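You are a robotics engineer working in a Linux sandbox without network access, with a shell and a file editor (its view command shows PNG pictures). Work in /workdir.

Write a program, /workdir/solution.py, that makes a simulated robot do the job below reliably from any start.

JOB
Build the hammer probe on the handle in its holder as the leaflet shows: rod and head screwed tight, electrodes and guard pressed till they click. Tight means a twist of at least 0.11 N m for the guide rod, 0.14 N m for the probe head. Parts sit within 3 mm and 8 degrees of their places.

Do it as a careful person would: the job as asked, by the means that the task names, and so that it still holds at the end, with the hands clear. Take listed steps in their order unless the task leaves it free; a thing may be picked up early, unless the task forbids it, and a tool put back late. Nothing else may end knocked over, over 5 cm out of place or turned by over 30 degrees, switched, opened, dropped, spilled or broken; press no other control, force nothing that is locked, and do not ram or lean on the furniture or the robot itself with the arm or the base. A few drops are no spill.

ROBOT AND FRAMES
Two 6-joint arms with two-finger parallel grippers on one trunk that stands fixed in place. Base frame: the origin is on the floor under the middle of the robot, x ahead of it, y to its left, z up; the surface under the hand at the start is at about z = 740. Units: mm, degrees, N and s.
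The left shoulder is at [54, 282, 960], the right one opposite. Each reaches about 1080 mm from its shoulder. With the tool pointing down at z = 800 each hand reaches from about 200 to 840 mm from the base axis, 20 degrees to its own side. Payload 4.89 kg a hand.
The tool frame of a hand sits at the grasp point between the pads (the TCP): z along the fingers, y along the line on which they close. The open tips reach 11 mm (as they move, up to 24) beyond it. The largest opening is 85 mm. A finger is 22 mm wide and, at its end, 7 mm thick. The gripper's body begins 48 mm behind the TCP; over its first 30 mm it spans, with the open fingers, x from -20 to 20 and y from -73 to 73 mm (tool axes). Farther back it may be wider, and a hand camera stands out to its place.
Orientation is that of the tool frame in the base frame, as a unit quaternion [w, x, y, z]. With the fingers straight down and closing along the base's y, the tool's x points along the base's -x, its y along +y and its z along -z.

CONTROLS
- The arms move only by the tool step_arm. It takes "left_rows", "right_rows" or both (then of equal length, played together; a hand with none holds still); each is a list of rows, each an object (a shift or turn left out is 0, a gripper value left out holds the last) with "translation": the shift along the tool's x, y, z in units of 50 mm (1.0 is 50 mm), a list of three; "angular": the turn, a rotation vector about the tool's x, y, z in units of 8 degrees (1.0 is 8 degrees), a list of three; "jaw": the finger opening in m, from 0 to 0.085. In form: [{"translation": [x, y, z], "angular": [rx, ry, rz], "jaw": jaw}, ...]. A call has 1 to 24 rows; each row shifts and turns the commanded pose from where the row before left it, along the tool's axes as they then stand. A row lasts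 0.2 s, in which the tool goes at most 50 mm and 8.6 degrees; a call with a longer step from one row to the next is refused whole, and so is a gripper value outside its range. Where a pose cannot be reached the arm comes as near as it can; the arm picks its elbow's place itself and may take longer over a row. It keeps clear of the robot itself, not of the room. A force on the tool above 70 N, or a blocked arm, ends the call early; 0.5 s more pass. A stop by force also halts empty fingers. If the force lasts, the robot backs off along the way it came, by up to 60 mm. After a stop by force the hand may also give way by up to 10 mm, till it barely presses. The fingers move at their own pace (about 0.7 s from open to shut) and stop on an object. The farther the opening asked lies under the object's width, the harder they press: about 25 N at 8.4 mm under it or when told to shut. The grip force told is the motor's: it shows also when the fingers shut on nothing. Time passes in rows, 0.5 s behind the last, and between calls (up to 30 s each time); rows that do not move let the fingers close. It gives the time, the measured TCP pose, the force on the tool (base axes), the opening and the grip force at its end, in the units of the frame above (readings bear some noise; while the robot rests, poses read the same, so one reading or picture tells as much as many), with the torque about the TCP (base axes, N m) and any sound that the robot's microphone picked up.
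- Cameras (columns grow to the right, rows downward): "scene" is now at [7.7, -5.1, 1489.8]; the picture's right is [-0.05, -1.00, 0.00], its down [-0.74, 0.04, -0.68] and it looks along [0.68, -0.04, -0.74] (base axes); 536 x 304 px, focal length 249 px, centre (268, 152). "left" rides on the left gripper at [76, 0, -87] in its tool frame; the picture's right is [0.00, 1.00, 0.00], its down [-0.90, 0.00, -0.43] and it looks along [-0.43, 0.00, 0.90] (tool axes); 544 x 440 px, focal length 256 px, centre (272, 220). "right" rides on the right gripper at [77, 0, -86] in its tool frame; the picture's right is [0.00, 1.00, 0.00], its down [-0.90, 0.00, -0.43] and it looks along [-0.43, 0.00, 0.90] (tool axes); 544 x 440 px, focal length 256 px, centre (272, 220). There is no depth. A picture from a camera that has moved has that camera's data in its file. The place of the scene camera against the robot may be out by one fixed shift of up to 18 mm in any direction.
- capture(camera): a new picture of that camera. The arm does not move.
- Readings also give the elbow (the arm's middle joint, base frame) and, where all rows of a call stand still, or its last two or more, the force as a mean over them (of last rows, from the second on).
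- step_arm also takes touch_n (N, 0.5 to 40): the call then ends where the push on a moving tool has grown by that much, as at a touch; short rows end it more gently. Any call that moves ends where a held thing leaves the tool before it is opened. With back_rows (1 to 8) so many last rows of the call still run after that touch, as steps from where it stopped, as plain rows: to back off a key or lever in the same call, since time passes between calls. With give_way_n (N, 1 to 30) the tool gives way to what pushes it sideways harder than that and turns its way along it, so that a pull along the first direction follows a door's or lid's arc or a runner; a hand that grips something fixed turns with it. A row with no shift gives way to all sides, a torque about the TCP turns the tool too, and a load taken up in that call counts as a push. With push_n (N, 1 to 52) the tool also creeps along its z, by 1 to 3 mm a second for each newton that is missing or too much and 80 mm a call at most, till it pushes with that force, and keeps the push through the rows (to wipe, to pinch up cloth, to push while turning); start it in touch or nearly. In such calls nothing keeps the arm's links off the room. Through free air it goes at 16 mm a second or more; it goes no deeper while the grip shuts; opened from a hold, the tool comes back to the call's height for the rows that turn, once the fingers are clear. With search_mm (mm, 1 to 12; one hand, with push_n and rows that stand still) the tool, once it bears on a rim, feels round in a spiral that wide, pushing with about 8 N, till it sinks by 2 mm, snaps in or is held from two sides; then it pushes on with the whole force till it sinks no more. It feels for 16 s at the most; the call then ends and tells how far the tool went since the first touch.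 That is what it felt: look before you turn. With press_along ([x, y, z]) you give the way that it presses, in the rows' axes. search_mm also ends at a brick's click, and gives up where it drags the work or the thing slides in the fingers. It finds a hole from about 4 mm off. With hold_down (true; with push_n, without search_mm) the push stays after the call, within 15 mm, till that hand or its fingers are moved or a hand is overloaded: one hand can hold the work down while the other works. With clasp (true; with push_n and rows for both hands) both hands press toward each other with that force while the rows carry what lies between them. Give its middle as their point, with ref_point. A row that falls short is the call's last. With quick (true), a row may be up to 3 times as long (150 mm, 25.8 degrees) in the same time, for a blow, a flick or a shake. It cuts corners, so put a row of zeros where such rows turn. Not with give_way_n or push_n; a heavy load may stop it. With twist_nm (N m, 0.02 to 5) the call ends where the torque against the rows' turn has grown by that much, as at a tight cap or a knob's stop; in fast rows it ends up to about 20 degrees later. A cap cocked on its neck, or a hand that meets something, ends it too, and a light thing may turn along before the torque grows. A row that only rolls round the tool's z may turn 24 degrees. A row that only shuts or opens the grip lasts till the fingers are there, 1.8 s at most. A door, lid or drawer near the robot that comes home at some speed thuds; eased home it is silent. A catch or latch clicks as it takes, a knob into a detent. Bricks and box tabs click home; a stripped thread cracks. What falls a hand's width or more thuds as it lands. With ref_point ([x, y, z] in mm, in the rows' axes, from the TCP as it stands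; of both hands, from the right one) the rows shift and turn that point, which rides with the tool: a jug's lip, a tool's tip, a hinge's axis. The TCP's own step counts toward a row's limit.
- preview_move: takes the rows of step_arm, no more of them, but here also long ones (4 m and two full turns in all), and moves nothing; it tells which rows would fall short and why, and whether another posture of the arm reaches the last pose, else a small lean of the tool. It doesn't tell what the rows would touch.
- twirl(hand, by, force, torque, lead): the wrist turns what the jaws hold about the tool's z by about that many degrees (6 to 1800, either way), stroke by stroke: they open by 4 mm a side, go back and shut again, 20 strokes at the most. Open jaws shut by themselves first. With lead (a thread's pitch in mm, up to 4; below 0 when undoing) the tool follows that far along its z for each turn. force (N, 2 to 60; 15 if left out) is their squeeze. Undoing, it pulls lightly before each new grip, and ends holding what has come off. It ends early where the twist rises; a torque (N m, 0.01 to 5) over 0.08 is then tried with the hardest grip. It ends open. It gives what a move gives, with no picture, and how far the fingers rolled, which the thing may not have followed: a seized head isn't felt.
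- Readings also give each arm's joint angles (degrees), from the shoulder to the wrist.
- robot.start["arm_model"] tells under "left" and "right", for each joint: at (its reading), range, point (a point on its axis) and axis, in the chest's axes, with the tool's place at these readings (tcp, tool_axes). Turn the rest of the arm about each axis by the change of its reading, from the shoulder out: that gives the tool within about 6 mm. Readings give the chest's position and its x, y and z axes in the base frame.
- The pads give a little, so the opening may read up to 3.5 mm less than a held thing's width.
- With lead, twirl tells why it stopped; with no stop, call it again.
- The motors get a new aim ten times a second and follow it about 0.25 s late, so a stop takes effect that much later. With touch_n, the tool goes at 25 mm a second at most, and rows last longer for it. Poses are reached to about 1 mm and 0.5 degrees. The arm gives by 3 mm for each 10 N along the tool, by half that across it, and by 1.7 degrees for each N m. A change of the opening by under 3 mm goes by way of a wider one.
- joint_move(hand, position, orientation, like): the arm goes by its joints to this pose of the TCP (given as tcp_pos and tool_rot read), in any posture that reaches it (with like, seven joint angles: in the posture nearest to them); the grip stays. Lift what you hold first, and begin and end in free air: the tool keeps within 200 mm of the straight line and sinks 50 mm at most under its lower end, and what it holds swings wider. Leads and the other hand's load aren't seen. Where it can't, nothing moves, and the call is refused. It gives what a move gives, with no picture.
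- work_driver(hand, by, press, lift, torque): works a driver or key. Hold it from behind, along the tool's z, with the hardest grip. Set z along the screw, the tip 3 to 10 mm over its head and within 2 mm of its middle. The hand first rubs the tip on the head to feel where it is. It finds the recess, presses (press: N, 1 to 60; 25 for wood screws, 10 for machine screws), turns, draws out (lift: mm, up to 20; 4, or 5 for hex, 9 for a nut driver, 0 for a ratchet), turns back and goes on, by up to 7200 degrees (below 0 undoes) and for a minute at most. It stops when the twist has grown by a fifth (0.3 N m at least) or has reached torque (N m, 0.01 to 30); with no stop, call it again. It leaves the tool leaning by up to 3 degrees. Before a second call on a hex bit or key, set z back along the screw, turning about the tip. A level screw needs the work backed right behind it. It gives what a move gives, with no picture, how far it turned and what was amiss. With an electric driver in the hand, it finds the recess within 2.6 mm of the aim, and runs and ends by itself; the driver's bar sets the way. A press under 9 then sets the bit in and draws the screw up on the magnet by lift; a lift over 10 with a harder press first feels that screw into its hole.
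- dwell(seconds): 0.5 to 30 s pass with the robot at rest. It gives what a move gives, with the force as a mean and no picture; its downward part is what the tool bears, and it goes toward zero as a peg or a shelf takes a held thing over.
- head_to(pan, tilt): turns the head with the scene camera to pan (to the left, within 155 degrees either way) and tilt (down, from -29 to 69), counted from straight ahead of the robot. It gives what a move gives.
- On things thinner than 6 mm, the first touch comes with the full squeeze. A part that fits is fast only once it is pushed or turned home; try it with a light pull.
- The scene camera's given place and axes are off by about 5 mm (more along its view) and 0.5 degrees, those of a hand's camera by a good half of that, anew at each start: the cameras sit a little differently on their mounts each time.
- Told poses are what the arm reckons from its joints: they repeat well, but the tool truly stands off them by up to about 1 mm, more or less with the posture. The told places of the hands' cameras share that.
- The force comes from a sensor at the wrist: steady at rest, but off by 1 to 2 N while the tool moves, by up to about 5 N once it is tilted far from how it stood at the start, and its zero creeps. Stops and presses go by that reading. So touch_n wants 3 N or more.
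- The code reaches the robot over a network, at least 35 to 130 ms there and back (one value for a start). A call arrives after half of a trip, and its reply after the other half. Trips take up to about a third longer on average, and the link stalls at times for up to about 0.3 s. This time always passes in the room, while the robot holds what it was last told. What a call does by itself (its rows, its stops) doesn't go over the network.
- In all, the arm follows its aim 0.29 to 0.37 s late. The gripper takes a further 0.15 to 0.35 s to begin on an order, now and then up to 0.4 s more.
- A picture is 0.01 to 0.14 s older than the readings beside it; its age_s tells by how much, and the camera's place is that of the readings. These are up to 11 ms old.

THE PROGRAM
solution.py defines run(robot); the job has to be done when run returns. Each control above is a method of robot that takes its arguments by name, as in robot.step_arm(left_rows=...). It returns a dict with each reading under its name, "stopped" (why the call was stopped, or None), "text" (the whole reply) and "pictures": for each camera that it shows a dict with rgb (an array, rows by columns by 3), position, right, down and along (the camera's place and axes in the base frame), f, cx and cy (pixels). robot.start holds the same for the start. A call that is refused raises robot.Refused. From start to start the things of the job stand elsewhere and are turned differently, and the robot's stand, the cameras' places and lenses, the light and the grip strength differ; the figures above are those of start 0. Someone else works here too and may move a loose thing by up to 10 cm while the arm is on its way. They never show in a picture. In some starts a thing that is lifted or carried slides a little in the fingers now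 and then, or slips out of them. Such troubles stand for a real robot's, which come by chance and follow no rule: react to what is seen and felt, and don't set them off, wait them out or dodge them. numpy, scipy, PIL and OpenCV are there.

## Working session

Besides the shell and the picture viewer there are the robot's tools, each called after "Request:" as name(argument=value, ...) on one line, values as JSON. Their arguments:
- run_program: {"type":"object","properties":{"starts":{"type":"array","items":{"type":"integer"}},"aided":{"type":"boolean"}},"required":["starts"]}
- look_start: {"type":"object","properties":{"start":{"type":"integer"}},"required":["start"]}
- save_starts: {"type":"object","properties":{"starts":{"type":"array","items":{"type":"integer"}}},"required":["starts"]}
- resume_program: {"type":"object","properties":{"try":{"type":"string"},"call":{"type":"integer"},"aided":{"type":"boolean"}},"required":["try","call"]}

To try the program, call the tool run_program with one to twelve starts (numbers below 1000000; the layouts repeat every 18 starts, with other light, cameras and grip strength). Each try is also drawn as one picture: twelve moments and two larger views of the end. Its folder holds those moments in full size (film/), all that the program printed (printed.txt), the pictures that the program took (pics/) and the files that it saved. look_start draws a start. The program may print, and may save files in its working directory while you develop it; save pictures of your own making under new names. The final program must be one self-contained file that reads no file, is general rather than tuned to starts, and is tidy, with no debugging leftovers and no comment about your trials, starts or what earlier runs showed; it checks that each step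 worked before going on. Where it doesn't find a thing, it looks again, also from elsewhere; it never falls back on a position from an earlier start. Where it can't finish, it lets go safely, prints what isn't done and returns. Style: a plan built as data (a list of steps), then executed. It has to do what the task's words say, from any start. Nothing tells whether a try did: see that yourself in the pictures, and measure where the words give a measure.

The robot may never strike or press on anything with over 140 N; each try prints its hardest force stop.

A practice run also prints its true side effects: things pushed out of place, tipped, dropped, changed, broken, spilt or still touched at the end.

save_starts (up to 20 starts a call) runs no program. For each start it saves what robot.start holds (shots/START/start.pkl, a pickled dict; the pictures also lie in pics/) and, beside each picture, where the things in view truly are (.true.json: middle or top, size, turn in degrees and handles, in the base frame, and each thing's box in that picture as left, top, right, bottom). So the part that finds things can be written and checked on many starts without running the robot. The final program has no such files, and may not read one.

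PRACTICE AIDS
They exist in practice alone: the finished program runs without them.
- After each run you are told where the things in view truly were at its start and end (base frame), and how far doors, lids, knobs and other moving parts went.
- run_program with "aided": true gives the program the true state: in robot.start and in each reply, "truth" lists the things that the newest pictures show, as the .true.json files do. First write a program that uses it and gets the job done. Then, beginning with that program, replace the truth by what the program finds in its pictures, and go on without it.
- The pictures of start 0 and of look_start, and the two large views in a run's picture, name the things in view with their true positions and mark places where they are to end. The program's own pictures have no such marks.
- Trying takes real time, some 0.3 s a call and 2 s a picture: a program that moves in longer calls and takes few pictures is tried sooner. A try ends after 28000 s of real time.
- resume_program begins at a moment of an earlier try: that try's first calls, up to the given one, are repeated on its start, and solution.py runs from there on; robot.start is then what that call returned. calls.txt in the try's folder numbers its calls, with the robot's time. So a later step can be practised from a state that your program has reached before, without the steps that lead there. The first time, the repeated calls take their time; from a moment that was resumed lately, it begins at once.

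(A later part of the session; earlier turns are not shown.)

View /tmp/m.png

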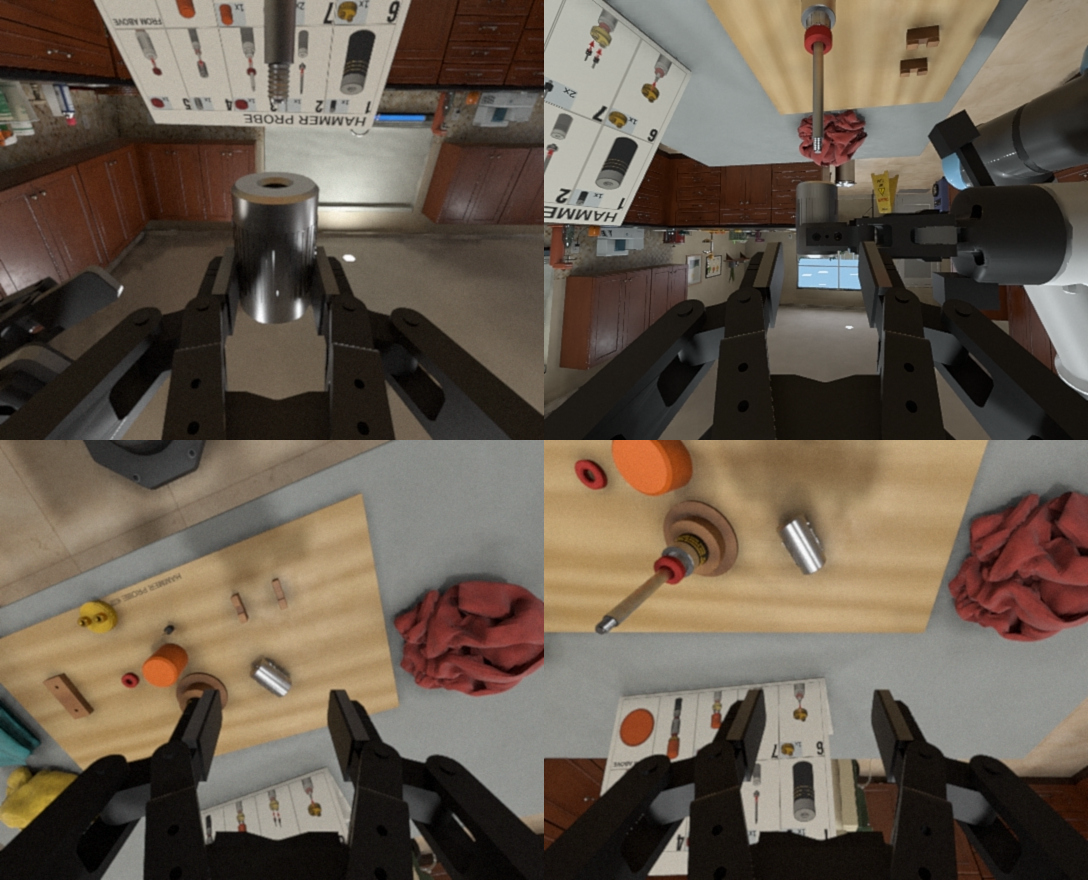

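```bash
cd /workdir && ls src dev && wc -l src/*.py && cat src/30_arm.py
```

```text
dev:
base.py
build.py
collect1.py
data.py
drop.py
e1.py
e10.py
e11.py
e12.py
e2.py
e3.py
e4.py
e5.py
e6.py
e7.py
e8.py
e9.py
ends.py
fake.py
fault.py
fault2.py
few.py
leaf0.py
leaf1.py
list.py
log.py
mkres.py
mont.py
over.py
py
q.py
rec.py
res.py
res2.py
selfmap.py
sol.py
src_v1
src_v2
src_v3
src_v4
src_v5
src_v6
src_v7
sub.py
summ.py
t_back.py
t_cal.py
t_cal2.py
t_cal3.py
t_col.py
t_dbg.py
t_dims.py
t_fall.py
t_far.py
t_feat.py
t_feat2.py
t_find.py
t_guard.py
t_insp.py
t_leaf.py
t_lens.py
t_load.py
t_merit.py
t_mnt.py
t_needle.py
t_plan.py
t_re.py
t_refind.py
t_refind2.py
t_rod.py
t_room.py
t_route.py
t_short.py
t_show.py
t_steel.py
t_streak.py
t_streak2.py
t_twist.py
t_w.py
t_why.py
tq.py
tq2.py
truecal.pkl
undo.py
zoom.py

src:
00_base.py
10_kit.py
20_vision.py
30_arm.py
40_cell.py
50_find.py
60_grip.py
70_mount.py
80_plan.py
   97 src/00_base.py
  115 src/10_kit.py
  239 src/20_vision.py
  244 src/30_arm.py
  116 src/40_cell.py
  232 src/50_find.py
  252 src/60_grip.py
  315 src/70_mount.py
  117 src/80_plan.py
 1727 total
# ---------------------------------------------------------------------------------------- the arms

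UPPER_ARM, FOREARM, WRIST_SIDE, WRIST_LINK, TOOL_LENGTH = 425, 392, 134, 100, 242
CAMERA = np.array([76.5, 0, -86.5])
OPEN = 85
TRAVEL_MARGIN, SNUG = 12, 1.2  # the room that a hand keeps on its way, and at a part
WRIST_BALLS = 11   # so many of an arm's last balls stand for its wrist
TRUNK_RANGE = 220  # how near to the base's axis their middles may come


def tip(gap):
    """How far the finger tips reach beyond the TCP at this opening."""
    return 11 + 0.922 * (np.sqrt(57.15 ** 2 - (gap / 2 - 4.9) ** 2) - 43)


def gripper_balls(gap):
    """Balls (x, y, z, radius) in the tool frame that stand for the gripper and its camera."""
    y, z = gap / 2, tip(gap)
    finger = [(x, y + dy, z, 0) for x in (-11, 0, 11) for dy in (0, 7)]
    finger += [(x, y + 3.5, z - dz, 3.5) for x in (-7.5, -2.5, 2.5, 7.5) for dz in (3.5, 9)]
    finger += [(x, y + 6.5, z - dz, 6.5) for x in (-5, 5) for dz in (15, 23, 31)]
    finger += [(x, y + dy, z - dz, 11) for x in (-7, 7) for dy, dz in ((12, 44), (24, 48))]
    finger += [(x, *place, 12) for x in (-8, 8) for place in ((y / 2 + 40, z / 2 - 60), (y / 4 + 46, -72), (30, -62))]
    body = [(0, y, z, 21) for y in (-21, 0, 21) for z in (-69, -86)]
    body += [(0, 0, z, 39) for z in (-118, -145, -175, -205)]
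    body += [(-40, 0, -92, 17), (-40, 0, -108, 17), (52, 0, -108, 16), (81, 10, -98, 23), (81, -10, -98, 23)]
    return np.concatenate([finger, np.array(finger) * (1, -1, 1, 1), body])


class Arm:
    """One arm. Its postures are rows of: heading, upper arm's tilt, elbow's bend, and the tool's
    pitch, side lean and roll against the arm's plane."""

    def __init__(self, cell, name):
        self.cell, self.name = cell, name
        self.side = 1 if name == 'left' else -1
        start = cell.readings
        self.shoulder = start['chest position'] + start['arm_model'][name]['point'][0] @ np.array(start['chest axes'])
        self.mount = np.eye(4)  # the camera's true place against its told one
        self.grasp = None       # how the hand is shut on something
        self.load = None        # the carried body, with its pose in the tool frame
        self.idle = np.zeros(3)  # the force that is read while the hand touches nothing
        self.home = shift(self.shoulder + (420, -40 * self.side, 70)) @ DOWN

    def reading(self, key):
        return np.array(self.cell.readings[f'{self.name}_{key}'], float)

    @property
    def pose(self):
        pose = shift(self.reading('tcp_pos'))
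        pose[:3, :3] = Rotation.from_quat(np.roll(self.reading('tool_rot'), -1)).as_matrix()
        return pose

    @property
    def gap(self):
        return float(self.reading('finger_gap'))

    @property
    def posture(self):
        return self.solve(self.pose)[0][0]

    @property
    def held(self):
        return Body(self.load.shape, self.pose @ self.load.pose)

    def tare(self):
        self.idle = self.reading('ft_force')

    def sight_load(self, views):
        """Correct where the load sits between the pads, where it can slide and swivel."""
        frame, spread = self.pose @ shift(self.load.at(self.grasp.height)), (2, 0.5, 3, 0.5, 4, 0.5)
        seen, score = refine(self.held, views, spread, (7, 5, 3, 2, 2), frame)
        for slip in (turn(6 * Y), turn(-6 * Y), shift(6 * Z), shift(12 * Z)):
            slipped = Body(seen.shape, frame @ slip @ inv(frame) @ self.held.pose)
            rival, rival_score = refine(slipped, views, spread, (3, 2, 2), frame)
            if rival_score > score + 0.025:
                seen, score = rival, rival_score
        if score > 0.1:
            self.load = Body(seen.shape, inv(self.pose) @ seen.pose)

    # Kinematics

    def solve(self, poses):
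        """The postures for the poses, and whether each keeps well inside the arm's limits."""
        poses = np.reshape(poses, (-1, 4, 4))
        wrist = poses[:, :3, 3] - TOOL_LENGTH * poses[:, :3, 2] - self.shoulder
        far = np.maximum(norm(wrist[:, :2], axis=1), WRIST_SIDE + 1)
        heading = np.arctan2(wrist[:, 1], wrist[:, 0]) + self.side * np.arcsin(WRIST_SIDE / far)
        tool = Rotation.from_rotvec(np.outer(-heading, Z)).as_matrix() @ poses[:, :3, :3] @ DOWN[:3, :3]
        pitch = np.arctan2(tool[:, 0, 2], tool[:, 2, 2])
        lean = np.arcsin(np.clip(-tool[:, 1, 2], -1, 1))
        roll = np.arctan2(tool[:, 1, 0], tool[:, 1, 1])
        out = np.sqrt(far ** 2 - WRIST_SIDE ** 2) - WRIST_LINK * np.cos(pitch)
        up = wrist[:, 2] + WRIST_LINK * np.sin(pitch)
        bend = np.arccos(np.clip((out ** 2 + up ** 2 - UPPER_ARM ** 2 - FOREARM ** 2) / (2 * UPPER_ARM * FOREARM), -1, 1))
        tilt = np.arctan2(out, up) - np.arctan2(FOREARM * np.sin(bend), UPPER_ARM + FOREARM * np.cos(bend))
        postures = np.degrees(np.stack([heading, tilt, bend, pitch, lean, roll], axis=1))
        _, tilt, bend, pitch, lean, roll = postures.T
        return postures, ((bend > 22) & (bend < 150) & (np.abs(tilt) < 88) & (np.abs(tilt + bend - pitch - 100) < 155)
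                          & (self.side * lean > -68) & (self.side * lean < 54) & (np.abs(roll) < 169))

    def links(self, postures):
        """The tool poses for the postures, and the balls (x, y, z, radius) that stand for the arm."""
        heading, tilt, bend, pitch, lean, roll = np.radians(postures).T[:, :, None]
        ahead, inward = np.cos(heading) * X + np.sin(heading) * Y, self.side * (np.sin(heading) * X - np.cos(heading) * Y)
        elbow = self.shoulder + UPPER_ARM * (np.sin(tilt) * ahead + np.cos(tilt) * Z)
        end = elbow + FOREARM * (np.sin(tilt + bend) * ahead + np.cos(tilt + bend) * Z)
        knuckle, link = end + WRIST_SIDE * inward, np.cos(pitch) * ahead - np.sin(pitch) * Z
        wrist = knuckle + WRIST_LINK * link
        poses = np.tile(np.eye(4), (len(postures), 1, 1))
        poses[:, :3, :3] = (Rotation.from_rotvec(heading * Z) * Rotation.from_euler('YXZ', np.hstack([pitch, lean, roll]))
                            ).as_matrix() @ DOWN[:3, :3]
        poses[:, :3, 3] = wrist + TOOL_LENGTH * poses[:, :3, 2]
        chains = ((self.shoulder + 138 * inward, elbow + 138 * inward, 66, 6), (elbow, end, 52, 9),
                  (end - 20 * inward, knuckle + 20 * inward, 47, 5), (knuckle - 20 * link, wrist + 20 * link, 47, 4),
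                  (wrist - 25 * poses[:, :3, 2], wrist, 47, 2))
        balls = [np.insert(a + s * (b - a), 3, radius, axis=1)
                 for a, b, radius, count in chains for s in np.linspace(0, 1, count)]
        return poses, np.stack(balls, axis=1)

    def balls(self, postures, gap, load=None):
        """All balls of the arm, its gripper and a load, for each posture."""
        poses, arm = self.links(postures)
        hand = np.concatenate([gripper_balls(gap), load.balls()]) if load else gripper_balls(gap)
        placed = np.tile(hand, (len(poses), 1, 1))
        placed[..., :3] = hand[:, :3] @ poses[:, :3, :3].transpose(0, 2, 1) + poses[:, None, :3, 3]
        return np.concatenate([placed, arm], axis=1)

    def present_balls(self):
        return self.balls(self.posture[None], self.gap, self.load)[0]

    def parked_balls(self):
        return self.balls(self.solve(self.home)[0], OPEN)[0]

    def clearance(self, postures, gap, solids, others=None, load=None):
        """The least distance over the postures to the solids, to the other arm's balls, and of the wrist to the trunk."""
        balls = self.balls(postures, gap, load)
        wrist, balls = balls[:, -WRIST_BALLS:], balls.reshape(-1, 4)
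        least = min((solids.distance(balls[:, :3]) - balls[:, 3]).min(), norm(wrist[..., :2], axis=-1).min() - TRUNK_RANGE)
        if others is not None:
            least = min(least, (cdist(balls[:, :3], others[:, :3]) - balls[:, 3:] - others[:, 3]).min())
        return least

    def fits(self, poses, gap, solids, margin, others=None, load=None):
        """Whether the arm can go through the poses and keep the margin."""
        postures, reached = self.solve(poses)
        return (reached.all() and np.abs(np.diff(postures, axis=0)).max(initial=0) < 90
                and self.clearance(postures, gap, solids, others, load) >= margin)

    def effort(self, postures, start=None):
        """About how many rows it takes to get to the postures."""
        change = postures - (self.posture if start is None else start)
        return norm(change * (0.3, 0.25, 0.2, 0.13, 0.13, 0.12), axis=-1)

    # Motion

    def play(self, rows, **options):
        """Play the rows. Tells whether a touch or a twist that the options ask for ended them."""
        for first in range(0, len(rows), 24):
            stopped = self.cell.call('step_arm', **{f'{self.name}_rows': rows[first:first + 24]}, **options)
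            if self.load and (self.gap < self.grasp.width - 3.2 or 'left the tool' in stopped):
                name, self.load = self.load.shape.name, None
                raise Failed(f'the {name} slipped out of the {self.name} hand')
            if 'asked' in stopped:
                return True
            if stopped:
                raise Failed(f'the {self.name} arm was stopped: {stopped}')
        return False

    def follow(self, poses, rest=0, **options):
        steps = inv(poses[:-1]) @ poses[1:]
        rows = [{'translation': (step[:3, 3] / 50).tolist(), 'angular': (rotvec / 8).tolist()}
                for step, rotvec in zip(steps, rotvec_of(steps))]
        return self.play(rows + [{}] * rest, **options)

    def line(self, goal, step=15, **options):
        """Go straight to the goal, by so many mm a row."""
        start = self.pose
        length = max(norm(goal[:3, 3] - start[:3, 3]) / step, norm(rotvec_of(inv(start) @ goal)) / 6)
        return self.follow(blend(start, goal, int(length) + 1), **options)

    def set_gap(self, gap):
        if abs(gap - self.gap) > 2:
            self.play([{'jaw': float(np.clip(gap, 0, OPEN)) / 1000}])

    def travel(self, goal):
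        """Go to the goal round everything that is known to be in the way."""
        posture = self.solve(goal)[0][0]
        for _ in range(2):
            route = self.route(posture, TRAVEL_MARGIN) or self.route(posture, TRAVEL_MARGIN / 2)
            if route is None:
                raise Failed(f'there is no free way for the {self.name} arm')
            for start, end in itertools.pairwise(route):
                share = np.linspace(0, 1, 40)[:, None]
                poses = self.links(start + share * (end - start))[0]
                steps = inv(poses[:-1]) @ poses[1:]
                rows = np.maximum(norm(steps[:, :3, 3], axis=1) / (30 if self.load else 42), norm(rotvec_of(steps), axis=1) / 8)
                rows = np.append(0, np.cumsum(rows + 1e-6))
                marks = np.linspace(0, rows[-1], int(rows[-1]) + 2)
                marks = np.insert(marks, -1, 0.3 * marks[-2] + 0.7 * marks[-1])
                self.follow(self.links(start + np.interp(marks, rows, share[:, 0])[:, None] * (end - start))[0], rest=1)
            miss = inv(self.pose) @ goal
            if norm(miss[:3, 3]) < 4 and norm(rotvec_of(miss)) < 2:
                return
        raise Failed(f'the {self.name} arm did not get where it was sent')

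    def route(self, end, margin):
        """The shortest way to the posture that keeps the margin, over two postures in between at the most."""
        start, solids, others = self.posture, self.cell.solids(), self.cell.other(self).present_balls()
        room = [self.clearance(posture[None], self.gap, solids, others, self.load) for posture in (start, end)]
        stops, limits = [start, end], [min(margin, r) - 1.5 for r in room]
        known = {}

        def free(i, j):
            if (i, j) not in known:
                count = 3 + int(2.5 * self.effort(stops[j], stops[i]))
                way = np.linspace(stops[i], stops[j], count)
                limit = min(limits[k] if k < 2 else margin for k in (i, j))
                known[i, j] = all(self.clearance(way[k::3], self.gap, solids, others, self.load) >= limit for k in (1, 2, 0))
            return known[i, j]

        if free(0, 1):
            return stops
        random = self.cell.random
        drawn_back = [pose @ shift(-back * Z) for pose in self.links(np.array(stops))[0] for back in (30, 50, 100)]
        for spread, drawn_in in ((1, 0), (1, 50), (2, 0), (0.5, 50), (3, 0), (0.5, 20)):
            folds = random.uniform(0, drawn_in, (24, 2)) @ [(0, -1, 0.5, 0, 0, 0), (0, 0, 0.5, 0, 0, 0)]
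            poses = self.links(start + random.choice((0, 0.5, 1), (24, 1)) * (end - start) + folds)[0]
            poses[:, :3, 3] += spread * random.uniform((-70, -50, 0), (20, 50, 110), (24, 3))
            postures, reached = self.solve([*poses, *drawn_back * (len(stops) == 2)])
            stops += [p for p in postures[reached] if self.clearance(p[None], self.gap, solids, others, self.load) > margin]
            between = range(2, len(stops))
            ways = [(0, *via, 1) for count in (1, 2) for via in itertools.permutations(between, count)]
            table = np.array([self.effort(np.array(stops), stop) for stop in stops]) + 4
            for way in sorted(ways, key=lambda w: table[w[:-1], w[1:]].sum()):
                if free(0, way[1]) and free(way[-2], 1) and all(free(*pair) for pair in itertools.pairwise(way)):
                    return [stops[k] for k in way]
        return None

    def park(self):
        if norm(self.home[:3, 3] - self.pose[:3, 3]) > 20:
            self.travel(self.home)
```

```bash
cd /workdir && ls runs | tail -15 && ls runs/034_start132 | head -30 && sed -n 305,318p runs/034_start132/calls.txt | cut -c1-400 && cat dev/log.py && cat dev/rec.py
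```

```text
032_start136
032_start137
032_start138
032_start139
032_start140
032_start141
033_start136
034_start124
034_start125
034_start126
034_start128
034_start129
034_start130
034_start132
034_start134
calls.txt
film
film.png
pics
printed.txt
rec.pkl
solution.py
trace.txt
305 623.2 s capture
306 623.3 s capture
307 625.0 s step_arm
308 625.0 s capture
309 625.2 s capture
310 629.2 s step_arm
311 631.0 s step_arm
312 634.6 s step_arm
313 639.4 s step_arm
314 641.2 s step_arm
315 644.1 s step_arm
316 647.2 s step_arm
317 650.6 s step_arm
318 652.3 s step_arm
# ---- dev logging trailer
import pickle,time,sys,traceback,builtins,os
TR=[]; REC=[]; VIS=[]; G={}
def tr(*a):
    TR.append('%d %.0f '%(G.get('n',0),G.get('t',0))+' '.join(str(x) for x in a))
def r1(x): return np.round(np.asarray(x,float),1).tolist()
_print=builtins.print
def print(*a):
    tr('>>',*a)
    if not str(a[0]).startswith('Done'): _print('[%d]'%G.get('n',0),*a)
NAMES={'guide rod':'guide rod','buffer':'rubber buffer','slide weight':'slide weight','probe head':'probe head','electrode':'electrode','guard':'electrode guard','handle':'probe handle'}
def truth_err(body):
    T=[t for t in G.get('truth',{}).values() if t['name']==NAMES.get(body.shape.name,'probe handle')]
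    if not T: return ''
    mid=body.at(39) if body.shape.name=='probe' else body.middle
    t=min(T,key=lambda t:norm(mid-t['centre']))
    return 'err%s tilt %.0f/%s yaw %.0f/%s'%(r1(mid-t['centre']),angle(body.axis,Z),t['tilt'],np.degrees(np.arctan2(body.pose[1,0],body.pose[0,0])),t['yaw'])
class Rec:
    def __init__(s,r): s.r=r; s.start=G.get('start',r.start); s.Refused=r.Refused
    def __getattr__(s,k):
        def f(**a):
            G['n']=G.get('n',0)+1
            try: o=getattr(s.r,k)(**a)
            except s.r.Refused as e: tr('REFUSED',k,e); raise
            G['t']=o.get('t',G.get('t',0))
            if o.get('truth'):
                names={t['name'] for t in o['truth']}
                old={kk:t for kk,t in G.get('truth',{}).items() if t['name'] not in names}
                G['truth']={**old,**{(t['name'],i):t for i,t in enumerate(o['truth'])}} if k=='capture' else G.get('truth',{})
            oo={kk:v for kk,v in o.items() if kk!='pictures'}
            if k=='capture':
                pic=dict(o['pictures'][a['camera']]); pic['rgb']=cv2.imencode('.jpg',pic['rgb'],[cv2.IMWRITE_JPEG_QUALITY,98,cv2.IMWRITE_JPEG_SAMPLING_FACTOR,cv2.IMWRITE_JPEG_SAMPLING_FACTOR_444])[1]; oo['pic']=pic
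                o['pictures'][a['camera']]['idx']=G['n']
            REC.append((G['n'],k,a,oo))
            if k=='step_arm':
                h='left' if 'left_rows' in a else 'right'; rows=a[h+'_rows']
                heard=[l for l in o['text'].splitlines() if l.startswith('heard')]
                oth='right' if h=='left' else 'left'
                tr('  ',h[0],len(rows),{kk:v for kk,v in a.items() if not kk.endswith('_rows')} or '',('jaw %.1f'%(rows[0]['jaw']*1000)) if 'jaw' in rows[0] else '',
                   'p',r1(o[h+'_tcp_pos']),'F',r1(o[h+'_ft_force']),'Tz',o[h+'_ft_torque'][2],'oF',r1(o[oth+'_ft_force']),o[oth+'_ft_torque'][2],'gap',o[h+'_finger_gap'],o[h+'_grip_force'],(o['stopped'] or '')[:60],*heard)
            return o
        return f
_vi=View.__init__
def _vinit(s,picture,arm): _vi(s,picture,arm); s.idx=picture.get('idx')
View.__init__=_vinit
def dump(x):
    if isinstance(x,View): return ('view',x.idx,x.arm and x.arm.name,x.arm and x.arm.mount.copy(),x.screens.astype(np.float32))
    if isinstance(x,Body): return ('body',tuple(getattr(x.shape,f) for f in x.shape.__dataclass_fields__),x.pose.copy())
    if isinstance(x,(list,tuple)): return [dump(y) for y in x]
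    if isinstance(x,Cell): return ('cell',x.board.copy(),dump(x.probe),dump(x.loose))
    if isinstance(x,Shape): return ('shape',x.name)
    if isinstance(x,(Arm,Grasp)) or callable(x): return None
    return x
_refine=refine
def refine(body,views,*a,**k):
    out,score=_refine(body,views,*a,**k); who=sys._getframe(1).f_code.co_name
    if who not in('best_fit',):
        VIS.append(('refine',who,G['n'],dump([body,views]),a,k,dump(out),score))
        tr('refine',who,body.shape.name,[v.idx for v in views],'score %.2f'%score,'moved',r1(out.middle-body.middle),'%.1f'%angle(out.axis,body.axis),truth_err(out))
    return out,score
_best=best_fit
def best_fit(guesses,views,span,ok):
    b,m=_best(guesses,views,span,ok); cell=views[0].arm.cell
    if sys._getframe(1).f_code.co_name!='find_parts':
        VIS.append(('best_fit',sys._getframe(1).f_code.co_name,G['n'],dump([cell,guesses[0],views]),span,{},dump(b),m))
        tr('best_fit' if sys._getframe(1).f_code.co_name=='inspect' else 'refine examine',guesses[0].shape.name,[v.idx for v in views],'merit %.2f'%m,b and truth_err(b))
    return b,m
_fp=find_parts
def find_parts(cell,views,shapes):
    VIS.append(('find_parts','',G['n'],dump([cell,views,shapes])))
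    o=_fp(cell,views,shapes)
    for b in cell.loose: tr('found',b.shape.name,r1(b.middle),truth_err(b))
    tr('missing',[s.name for s in o]); return o
def _wrap(name,show=lambda *a:''):
    f=globals()[name]
    def g(*a,**k):
        tr(name,show(*a)); o=f(*a,**k)
        if isinstance(o,(bool,float,np.floating)) or name=='twist': tr(name,'->',np.round(np.asarray(o,float),2))
        return o
    globals()[name]=g
for _n in('survey','find_station','inspect','set_down','hand_over','hold_handle','watch','tighten','examine','stand_back','twist','let_go','holds','take_up','press'):
    if _n in globals(): _wrap(_n)
_wrap('take',lambda c,g,*a:(g.arm.name,g.shape.name,g.height,g.lean,g.offset,g.play))
_co=carry_out
def carry_out(cell,step,*a):
    tr('=====',step.text)
    G.setdefault('states',{})[G.get('n',0)]=dict(step=[s.text for s in PLAN].index(step.text),cell=dump(cell),mounts=[x.mount.copy() for x in cell.arms])
    return _co(cell,step,*a)
def undump(x,views=None):
    if isinstance(x,tuple) and x[0]=='body':
        known={s.name:s for s in(HANDLE,ROD,BUFFER,WEIGHT,HEAD,ELECTRODE,GUARD)}
        return Body(known.get(x[1][0]) or Shape(*x[1]),x[2])
    if isinstance(x,list): return [undump(y) for y in x]
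    return x
_run=run
def run(robot):
    t0=time.time()
    try:
        if 'prepare' in globals(): prepare(Rec(robot))
        if not G.get('skip'): _run(Rec(robot))
    except Exception: _print(traceback.format_exc()[-900:]); tr(traceback.format_exc())
    finally:
        open('trace.txt','w').write('\n'.join(TR)+'\n')
        pickle.dump(dict(rec=REC,vis=VIS,states=G.get('states'),start={k:v for k,v in robot.start.items() if k!='pictures'}),open('rec.pkl','wb'))
        _print('sim %.0f real %.0f cpu %.0f calls %d'%(G.get('t',0),time.time()-t0,time.process_time(),G.get('n',0)))
import pickle,types,cv2,numpy as np
import sol
from sol import *
from data import mont,draw,cell_of
KNOWN={s.name:s for s in(HANDLE,ROD,BUFFER,WEIGHT,HEAD,ELECTRODE,GUARD)}
class Run:
    def __init__(s,run,start):
        d=pickle.load(open(f'/workdir/runs/{run}_start{start}/rec.pkl','rb')); s.__dict__.update(d); s.by={r[0]:r for r in s.rec}
        s.cell=Cell(types.SimpleNamespace(start=s.start))
    def readings(s,n):
        r=dict(s.start)
        for k,c,a,o in s.rec:
            if k>n: break
            if c!='capture': r.update(o)
        return r
    def view(s,idx,mount=None,screens=None):
        n,k,a,o=s.by[idx]; pic=dict(o['pic']); pic['rgb']=cv2.imdecode(pic['rgb'],1)
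        arm=s.cell.arms[a['camera']=='right']
        if mount is not None: arm.mount=mount
        v=View(pic,arm); v.raw=pic['rgb']; v.idx=idx; v.truth=o.get('truth')
        if screens is not None: v.screens=screens
        return v
    def undump(s,x):
        if isinstance(x,tuple):
            if x[0]=='view': return s.view(x[1],x[3],x[4])
            if x[0]=='body': return Body(KNOWN.get(x[1][0]) or Shape(*x[1]),x[2])
            if x[0]=='shape': return KNOWN[x[1]]
            if x[0]=='cell':
                c=s.cell; c.settle(x[1]); c.probe=s.undump(x[2]); c.loose=s.undump(x[3]); return c
        if isinstance(x,list): return [s.undump(y) for y in x]
        return x
    def show(s,n,who=None,z=3,half=60):
        ims=[]
        for e in s.vis:
            if e[2]==n and e[0]!='find_parts' and (who is None or e[1]==who):
                views=s.undump(e[3])[-1]; b=s.undump(e[6])
                if b: ims+=[draw(v,b,z,half) for v in views[-2:]]
        return ims
if __name__=='__main__':
    import sys
    ims=[]
    for a in sys.argv[1:]:
        run,st,n,*w=a.replace('/',':').split(':'); ims+=Run(run,st).show(int(n),w[0] if w else None,*map(int,w[1:]))
    mont(ims,4)
```

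```bash
cd /workdir && cat src/00_base.py src/10_kit.py src/40_cell.py
```

```text
"""Build the hammer probe on the handle in its holder, as the leaflet shows.

The hand cameras find the parts by fitting edge models to their pictures, every move is checked
against a model of the work place, and every joint is checked by touch, sound and sight.
Units are mm, degrees, N and N m. Poses are 4 x 4 matrices, in the base frame unless said otherwise.
"""
import copy
import itertools
import re
from collections.abc import Callable
from dataclasses import dataclass
from functools import cache, partial

import cv2
import numpy as np
from numpy.linalg import inv, norm
from scipy import ndimage
from scipy.spatial.distance import cdist
from scipy.spatial.transform import Rotation


class Failed(Exception):
    """Something did not work; another try may mend it."""


# ---------------------------------------------------------------------------------------- geometry

X, Y, Z = np.eye(3)


def unit(vectors):
    return vectors / np.maximum(norm(vectors, axis=-1, keepdims=True), 1e-9)


def angle(a, b):
    return np.degrees(np.arccos(np.clip(np.sum(unit(a) * unit(b), axis=-1), -1, 1)))


def shift(vector):
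    pose = np.eye(4)
    pose[:3, 3] = vector
    return pose


def turn(rotvec):
    pose = np.eye(4)
    pose[:3, :3] = cv2.Rodrigues(np.radians(np.asarray(rotvec, float)))[0]
    return pose


def rotvec_of(poses):
    return Rotation.from_matrix(poses[..., :3, :3]).as_rotvec(degrees=True)


def apply(pose, points):
    return points @ pose[:3, :3].T + pose[:3, 3]


def about(point, rotvec):
    """The motion that turns about an axis through the point."""
    return shift(point) @ turn(rotvec) @ shift(-point)


def blend(start, end, count):
    """count + 1 poses along the straight way from start to end."""
    rotvec, way = rotvec_of(inv(start) @ end), end[:3, 3] - start[:3, 3]
    return np.array([shift(way * s) @ start @ turn(rotvec * s) for s in np.linspace(0, 1, count + 1)])


DOWN = turn(180 * Y)
SPINS = np.array([turn(spin * Z) for spin in range(0, 360, 15)])


def pointing(yaw, lean):
    """A tool that points down, leant towards the heading yaw, with its camera on the low side."""
    return turn(yaw * Z) @ turn(-lean * Y) @ DOWN


class Solids:
    """Boxes and cylinders, each given as (pose of its middle, half sizes, is it round)."""

    def __init__(self, items):
        into = np.array([inv(pose) for pose, _, _ in items], np.float32)
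        self.axes, self.offsets = into[:, :3, :3].transpose(1, 2, 0), into[:, :3, 3].T
        self.half = np.array([half for _, half, _ in items], np.float32).T
        self.round = np.array([is_round for _, _, is_round in items])

    def distance(self, points):
        """The signed distance from each point to the nearest solid."""
        points = points.astype(np.float32)
        x, y, z = (np.abs(points @ self.axes[k] + self.offsets[k]) for k in range(3))
        x, y = np.where(self.round, np.sqrt(x * x + y * y), x), np.where(self.round, 0, y)
        x, y, z = x - self.half[0], y - self.half[1], z - self.half[2]
        outside = np.sqrt(np.maximum(x, 0) ** 2 + np.maximum(y, 0) ** 2 + np.maximum(z, 0) ** 2)
        return (outside + np.minimum(np.maximum(np.maximum(x, y), z), 0)).min(axis=-1)


# ----------------------------------------------------------------------------------------- the kit

@dataclass(frozen=True)
class Shape:
    """A turned part. Its frame has z along its axis, from its foot to its top as it is mounted."""
    name: str
    height: float
    tubes: tuple          # (x offset, z from, z to, radius, bore radius)
    rings: tuple = ()     # further circles that show: (x offset, z, radius)
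    colour: str = 'steel'
    grips: tuple = ()     # (height on the axis, depth of that point behind the finger tips, width)
    squeeze: float = 10   # how far under the width the fingers are told to go
    reversible: bool = False
    stands: bool = True

    @property
    def radius(self):
        return max(tube[3] for tube in self.tubes)

    @property
    def bulk(self):
        """The tube that shows most."""
        return max(self.tubes, key=lambda tube: (tube[2] - tube[1]) * tube[3])

    @property
    def lying(self):
        """Its tilt as it lies on its side."""
        return 90 if self.stands else 94

    @property
    def spins(self):
        """The turns about its axis that make it look different."""
        return SPINS[:12:2] if any(tube[0] for tube in self.tubes) else SPINS[:1]


HOLDER = Shape('holder', 34, ((0, 0.5, 7.6, 44, 0), (0, 8, 33.7, 29.8, 18)), colour='brown')
HANDLE = Shape('handle', 78, ((0, 0, 62, 15.9, 0), (0, 62, 78, 15.6, 0)), ((0, 78, 5.5), (0, 76.5, 4.2)),
               grips=((53, 7.6, 32),))
ROD = Shape('guide rod', 134, ((0, 0, 10, 4, 0), (0, 10, 23, 11, 0), (0, 23, 122, 5, 0), (0, 122, 134, 4, 0)),
            grips=((100, 16, 10), (69, 6, 10), (48, 5, 10)), stands=False)
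BUFFER = Shape('buffer', 12, ((0, 1.5, 10.5, 13, 5.5), (0, 0, 12, 11.5, 7.3)), colour='red',
               grips=((6, 3.5, 26), (8, 3, 26)), squeeze=4, reversible=True)
WEIGHT = Shape('slide weight', 62, ((0, 2, 60, 18, 5.5),), ((0, 0, 16), (0, 0, 7.5), (0, 62, 16), (0, 62, 7.5)),
               grips=((45, 10, 36), (31, 10, 36)), reversible=True)
HEAD = Shape('probe head', 29, ((0, 0, 16, 23, 4.5), (0, 16, 18.4, 21, 0), (12.5, 18.4, 29, 6.5, 4), (-12.5, 18.4, 29, 6.5, 4)),
             colour='yellow', grips=((7, 4, 46), (11, 4, 46)))
ELECTRODE = Shape('electrode', 45, ((0, 0, 9, 2.5, 0), (0, 9, 21.7, 5.8, 0), (0, 21.7, 42, 1.5, 0)), colour='black',
                  grips=((17.5, 4.5, 12), (22, 4.5, 12), (22, 2.3, 12)))
GUARD = Shape('guard', 56, ((0, 0, 52, 25, 21.5), (0, 52, 56, 22, 0)), colour='orange', grips=((38, 10, 50),))
# The leaflet is a card that leans back. A row of thick tubes stands for it and for the room that it is given.
LEAFLET = Shape('leaflet', 300, tuple((x, 0, 315, 20, 0) for x in np.linspace(-205, 205, 17)))
CARD, CARD_LEAN = np.array([(-210, 0, 0), (210, 0, 0), (210, 0, 300), (-210, 0, 300)]), 30

TABLE_TOP, BOARD_THICKNESS = 740, 9
# In the board's frame, whose origin lies on the board's top under the handle. Boxes are (middle, half sizes).
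IN_CRADLES = shift((-121, 230, 22)) @ turn(90 * X)
BOARD = ((-30, 0, -4.5), (170, 317, 4.5))
TABLE = ((0, 0, -109), (900, 900, 100))
FITTINGS = (((-63, -220, 6), (40, 15, 6)), ((-121, 181, 13), (20, 5, 13)), ((-121, 123, 13), (20, 5, 13)))
# What is kept clear of behind the board until the leaflet has been found, and beyond each of the board's ends.
BEHIND = (((415, 0, 0), (200, 350, 60)), ((435, 0, 0), (200, 350, 140)), ((455, 0, 0), (200, 350, 270)))
BEYOND = (((0, 200, 0), (300, 200, 30)), ((0, 235, 0), (300, 200, 85)))
# What is kept clear of until the handle has been found, and until the loose parts have been.
UNKNOWN = (((100, 0, 0), (600, 900, 130)), ((450, 0, 0), (220, 900, 270)))
BLANKET = ((0, 0, 0), (300, 400, 62))


@dataclass(eq=False)
class Body:
    shape: Shape
    pose: np.ndarray

    @property
    def axis(self):
        return self.pose[:3, 2]

    @property
    def middle(self):
        return self.at(self.shape.height / 2)

    @property
    def core(self):
        """The middle of its bulk."""
        return self.at(np.mean(self.shape.bulk[1:3]))

    @property
    def lowest(self):
        rims = [(x, z, radius) for x, low, high, radius, _ in self.shape.tubes for z in (low, high)]
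        return min(apply(self.pose, x * X + z * Z)[2] - radius * norm(self.axis[:2]) for x, z, radius in (*rims, *self.shape.rings))

    def at(self, height):
        return self.pose[:3, 3] + height * self.axis

    def solids(self, grow=0):
        return [(self.pose @ shift((x, 0, (low + high) / 2)), np.add((radius, radius, (high - low) / 2), grow), True)
                for x, low, high, radius, _ in self.shape.tubes]

    def balls(self):
        """Balls (x, y, z, radius) that stand for the body while it is carried."""
        return np.array([(*apply(self.pose, np.array([x, 0, z])), radius)
                         for x, low, high, radius, _ in self.shape.tubes
                         for z in np.linspace(low, high, 3 + int((high - low) / max(radius, 4)))[1:-1]])


def joined(*pieces):
    """One shape out of several, each given as (shape, x offset, height of its foot)."""
    tubes = [(x + dx, low + dz, high + dz, *radii) for shape, dx, dz in pieces for x, low, high, *radii in shape.tubes]
    rings = [(x + dx, z + dz, radius) for shape, dx, dz in pieces for x, z, radius in shape.rings]
    return Shape('probe', max(tube[2] for tube in tubes), tuple(tubes), tuple(rings))


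def boxes(frame, items):
    return [(frame @ shift(middle), half, False) for middle, half in items]


# ------------------------------------------------------------------------------------ the work place

SIGHT = unit(np.array([-0.2, 0, 1]))  # the way from a hand's camera that the fingers leave free
GRAZE = 1  # how much nearer the finger tips may come to the floor than to anything else
STANCES = np.array([pointing(yaw, lean) for yaw in range(0, 360, 20) for lean in (-25, -10, 0, 15, 30, 45, 60, 72)])


class Cell:
    """The robot, and what is known of the things before it."""

    def __init__(self, robot):
        self.robot, self.readings = robot, dict(robot.start)
        self.arms = [Arm(self, 'left'), Arm(self, 'right')]
        self.random = np.random.default_rng(0)
        self.fast = False   # whether the present step's part has been felt or heard to be fast
        self.setbacks = 0   # in the present step
        self.board = shift((700, 0, TABLE_TOP + BOARD_THICKNESS))  # a guess, until the holder is found
        self.calibrated = False
        self.holder = None
        self.leaflet = None  # looked for only if a part may have strayed towards it
        self.probe = None   # the handle with all that is built on it
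        self.pending = None  # what may sit on the probe, but has not been found to be in its place
        self.loose = None   # the parts that lie about

    def call(self, control, **arguments):
        """Use a control and keep its readings. Tells why it was stopped or fell short, if it did."""
        reply = getattr(self.robot, control)(**arguments)
        self.readings.update(reply)
        for sound in re.findall('snap|pop', reply['text'].partition('heard:')[2].partition('\n')[0]):
            self.fast = sound == 'snap'
        return reply['stopped'] or 'out of reach' * ('out of reach' in reply['text'])

    def settle(self, board):
        self.board, self.holder, self.probe = board, Body(HOLDER, board), Body(HANDLE, board)

    def other(self, arm):
        return self.arms[arm is self.arms[0]]

    def nearest(self, point):
        return min(self.arms, key=lambda arm: norm(arm.shoulder - point))

    def floor(self, points):
        """The height of the board or the table under the points."""
        beside = (np.abs(apply(inv(self.board), points) - BOARD[0]) > BOARD[1])[..., :2].any(axis=-1)
        return self.board[2, 3] - BOARD_THICKNESS * beside

    def rests(self, body):
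        return -6 < body.lowest - self.floor(body.middle) < 25

    def carrier(self):
        return next((arm for arm in self.arms if arm.load), None)

    def things(self, without=(), grow=3):
        """The solids of all that is on the board. The things that stand free are grown by a margin."""
        items = boxes(self.board, [*FITTINGS, *[BLANKET] * (self.loose is None)]) + self.holder.solids()
        for body in (self.probe, self.pending, self.leaflet, *(self.loose or ())):
            if body and body not in without:
                items += body.solids(grow)
        return items

    def keep_out(self):
        """Other people's things lie beyond the board's ends and the loose parts, and the leaflet stands behind them."""
        x, y, _ = apply(inv(self.board), np.array([body.middle for body in (self.probe, *(self.loose or ()))])).T
        back = shift(np.clip(x.max() - BOARD[0][0] - BOARD[1][0] - 40, 0, 60) * X)
        ends = [shift(side * max(BOARD[1][1] + 8, (side * y).max() + 75) * Y) @ turn((90 - 90 * side) * Z) for side in (1, -1)]
        behind = [] if self.leaflet else boxes(self.board @ back, BEHIND)
        return behind + [item for end in ends for item in boxes(self.board @ end, BEYOND)]

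    def solids(self, without=(), grow=3):
        """All that is in the way."""
        if self.probe is None:
            return Solids(boxes(self.board, UNKNOWN))
        return Solids(boxes(self.board @ shift(-GRAZE * Z), (TABLE, BOARD)) + self.keep_out() + self.things(without, grow))

    def look(self, arm=None):
        camera = arm.name if arm else 'scene'
        self.call('capture', camera=camera)
        balls = np.concatenate([each.balls(each.posture[None], each.gap)[0] for each in self.arms])
        return View(self.readings['pictures'][camera], arm).behind(balls)

    def viewpoint(self, arm, target, distance, slant, unlike=(), apart=30, without=(), others=None):
        """The nearest free pose from which the arm's camera sees the target at that distance and range
        of slants from the upright, so many degrees apart from cameras at the places in unlike."""
        eyes = target - distance * STANCES[:, :3, :3] @ SIGHT
        poses = STANCES.copy()
        poses[:, :3, 3] = eyes - STANCES[:, :3, :3] @ CAMERA
        postures, good = arm.solve(poses)
        slants = angle(eyes - target, Z)
        good &= (slants >= slant[0]) & (slants <= slant[1])
        for eye in unlike:
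            good &= angle(eyes - target, eye - target) > apart
        solids, screens = self.solids(), self.solids(without)
        others = self.other(arm).present_balls() if others is None else others
        for k in np.argsort(arm.effort(postures) + self.random.uniform(0, 4 * self.setbacks, len(poses))):
            if good[k] and arm.clearance(postures[k][None], arm.gap, solids, others, arm.load) > TRAVEL_MARGIN + 4:
                ray = np.linspace(target, eyes[k], 24)[6:]
                if distance > 300 or min(screens.distance(ray).min(), (cdist(ray, others[:, :3]) - others[:, 3]).min()) > 9:
                    return poses[k]
        return None

    def observe(self, arm, target, shots, without=()):
        """Views of the target from different sides, one for each (distance, slants) that can be had."""
        views = []
        self.other(arm).park()
        for distance, slant in shots:
            for farther, apart in ((1, 30), (1.25, 25), (1.7, 15)):
                pose = self.viewpoint(arm, target, farther * distance, slant, [view.eye for view in views], apart, without)
                if pose is not None:
                    arm.travel(pose)
                    views.append(self.look(arm))
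                    break
        if not views:
            raise Failed(f'the {arm.name} camera cannot be brought to look there')
        return views
```

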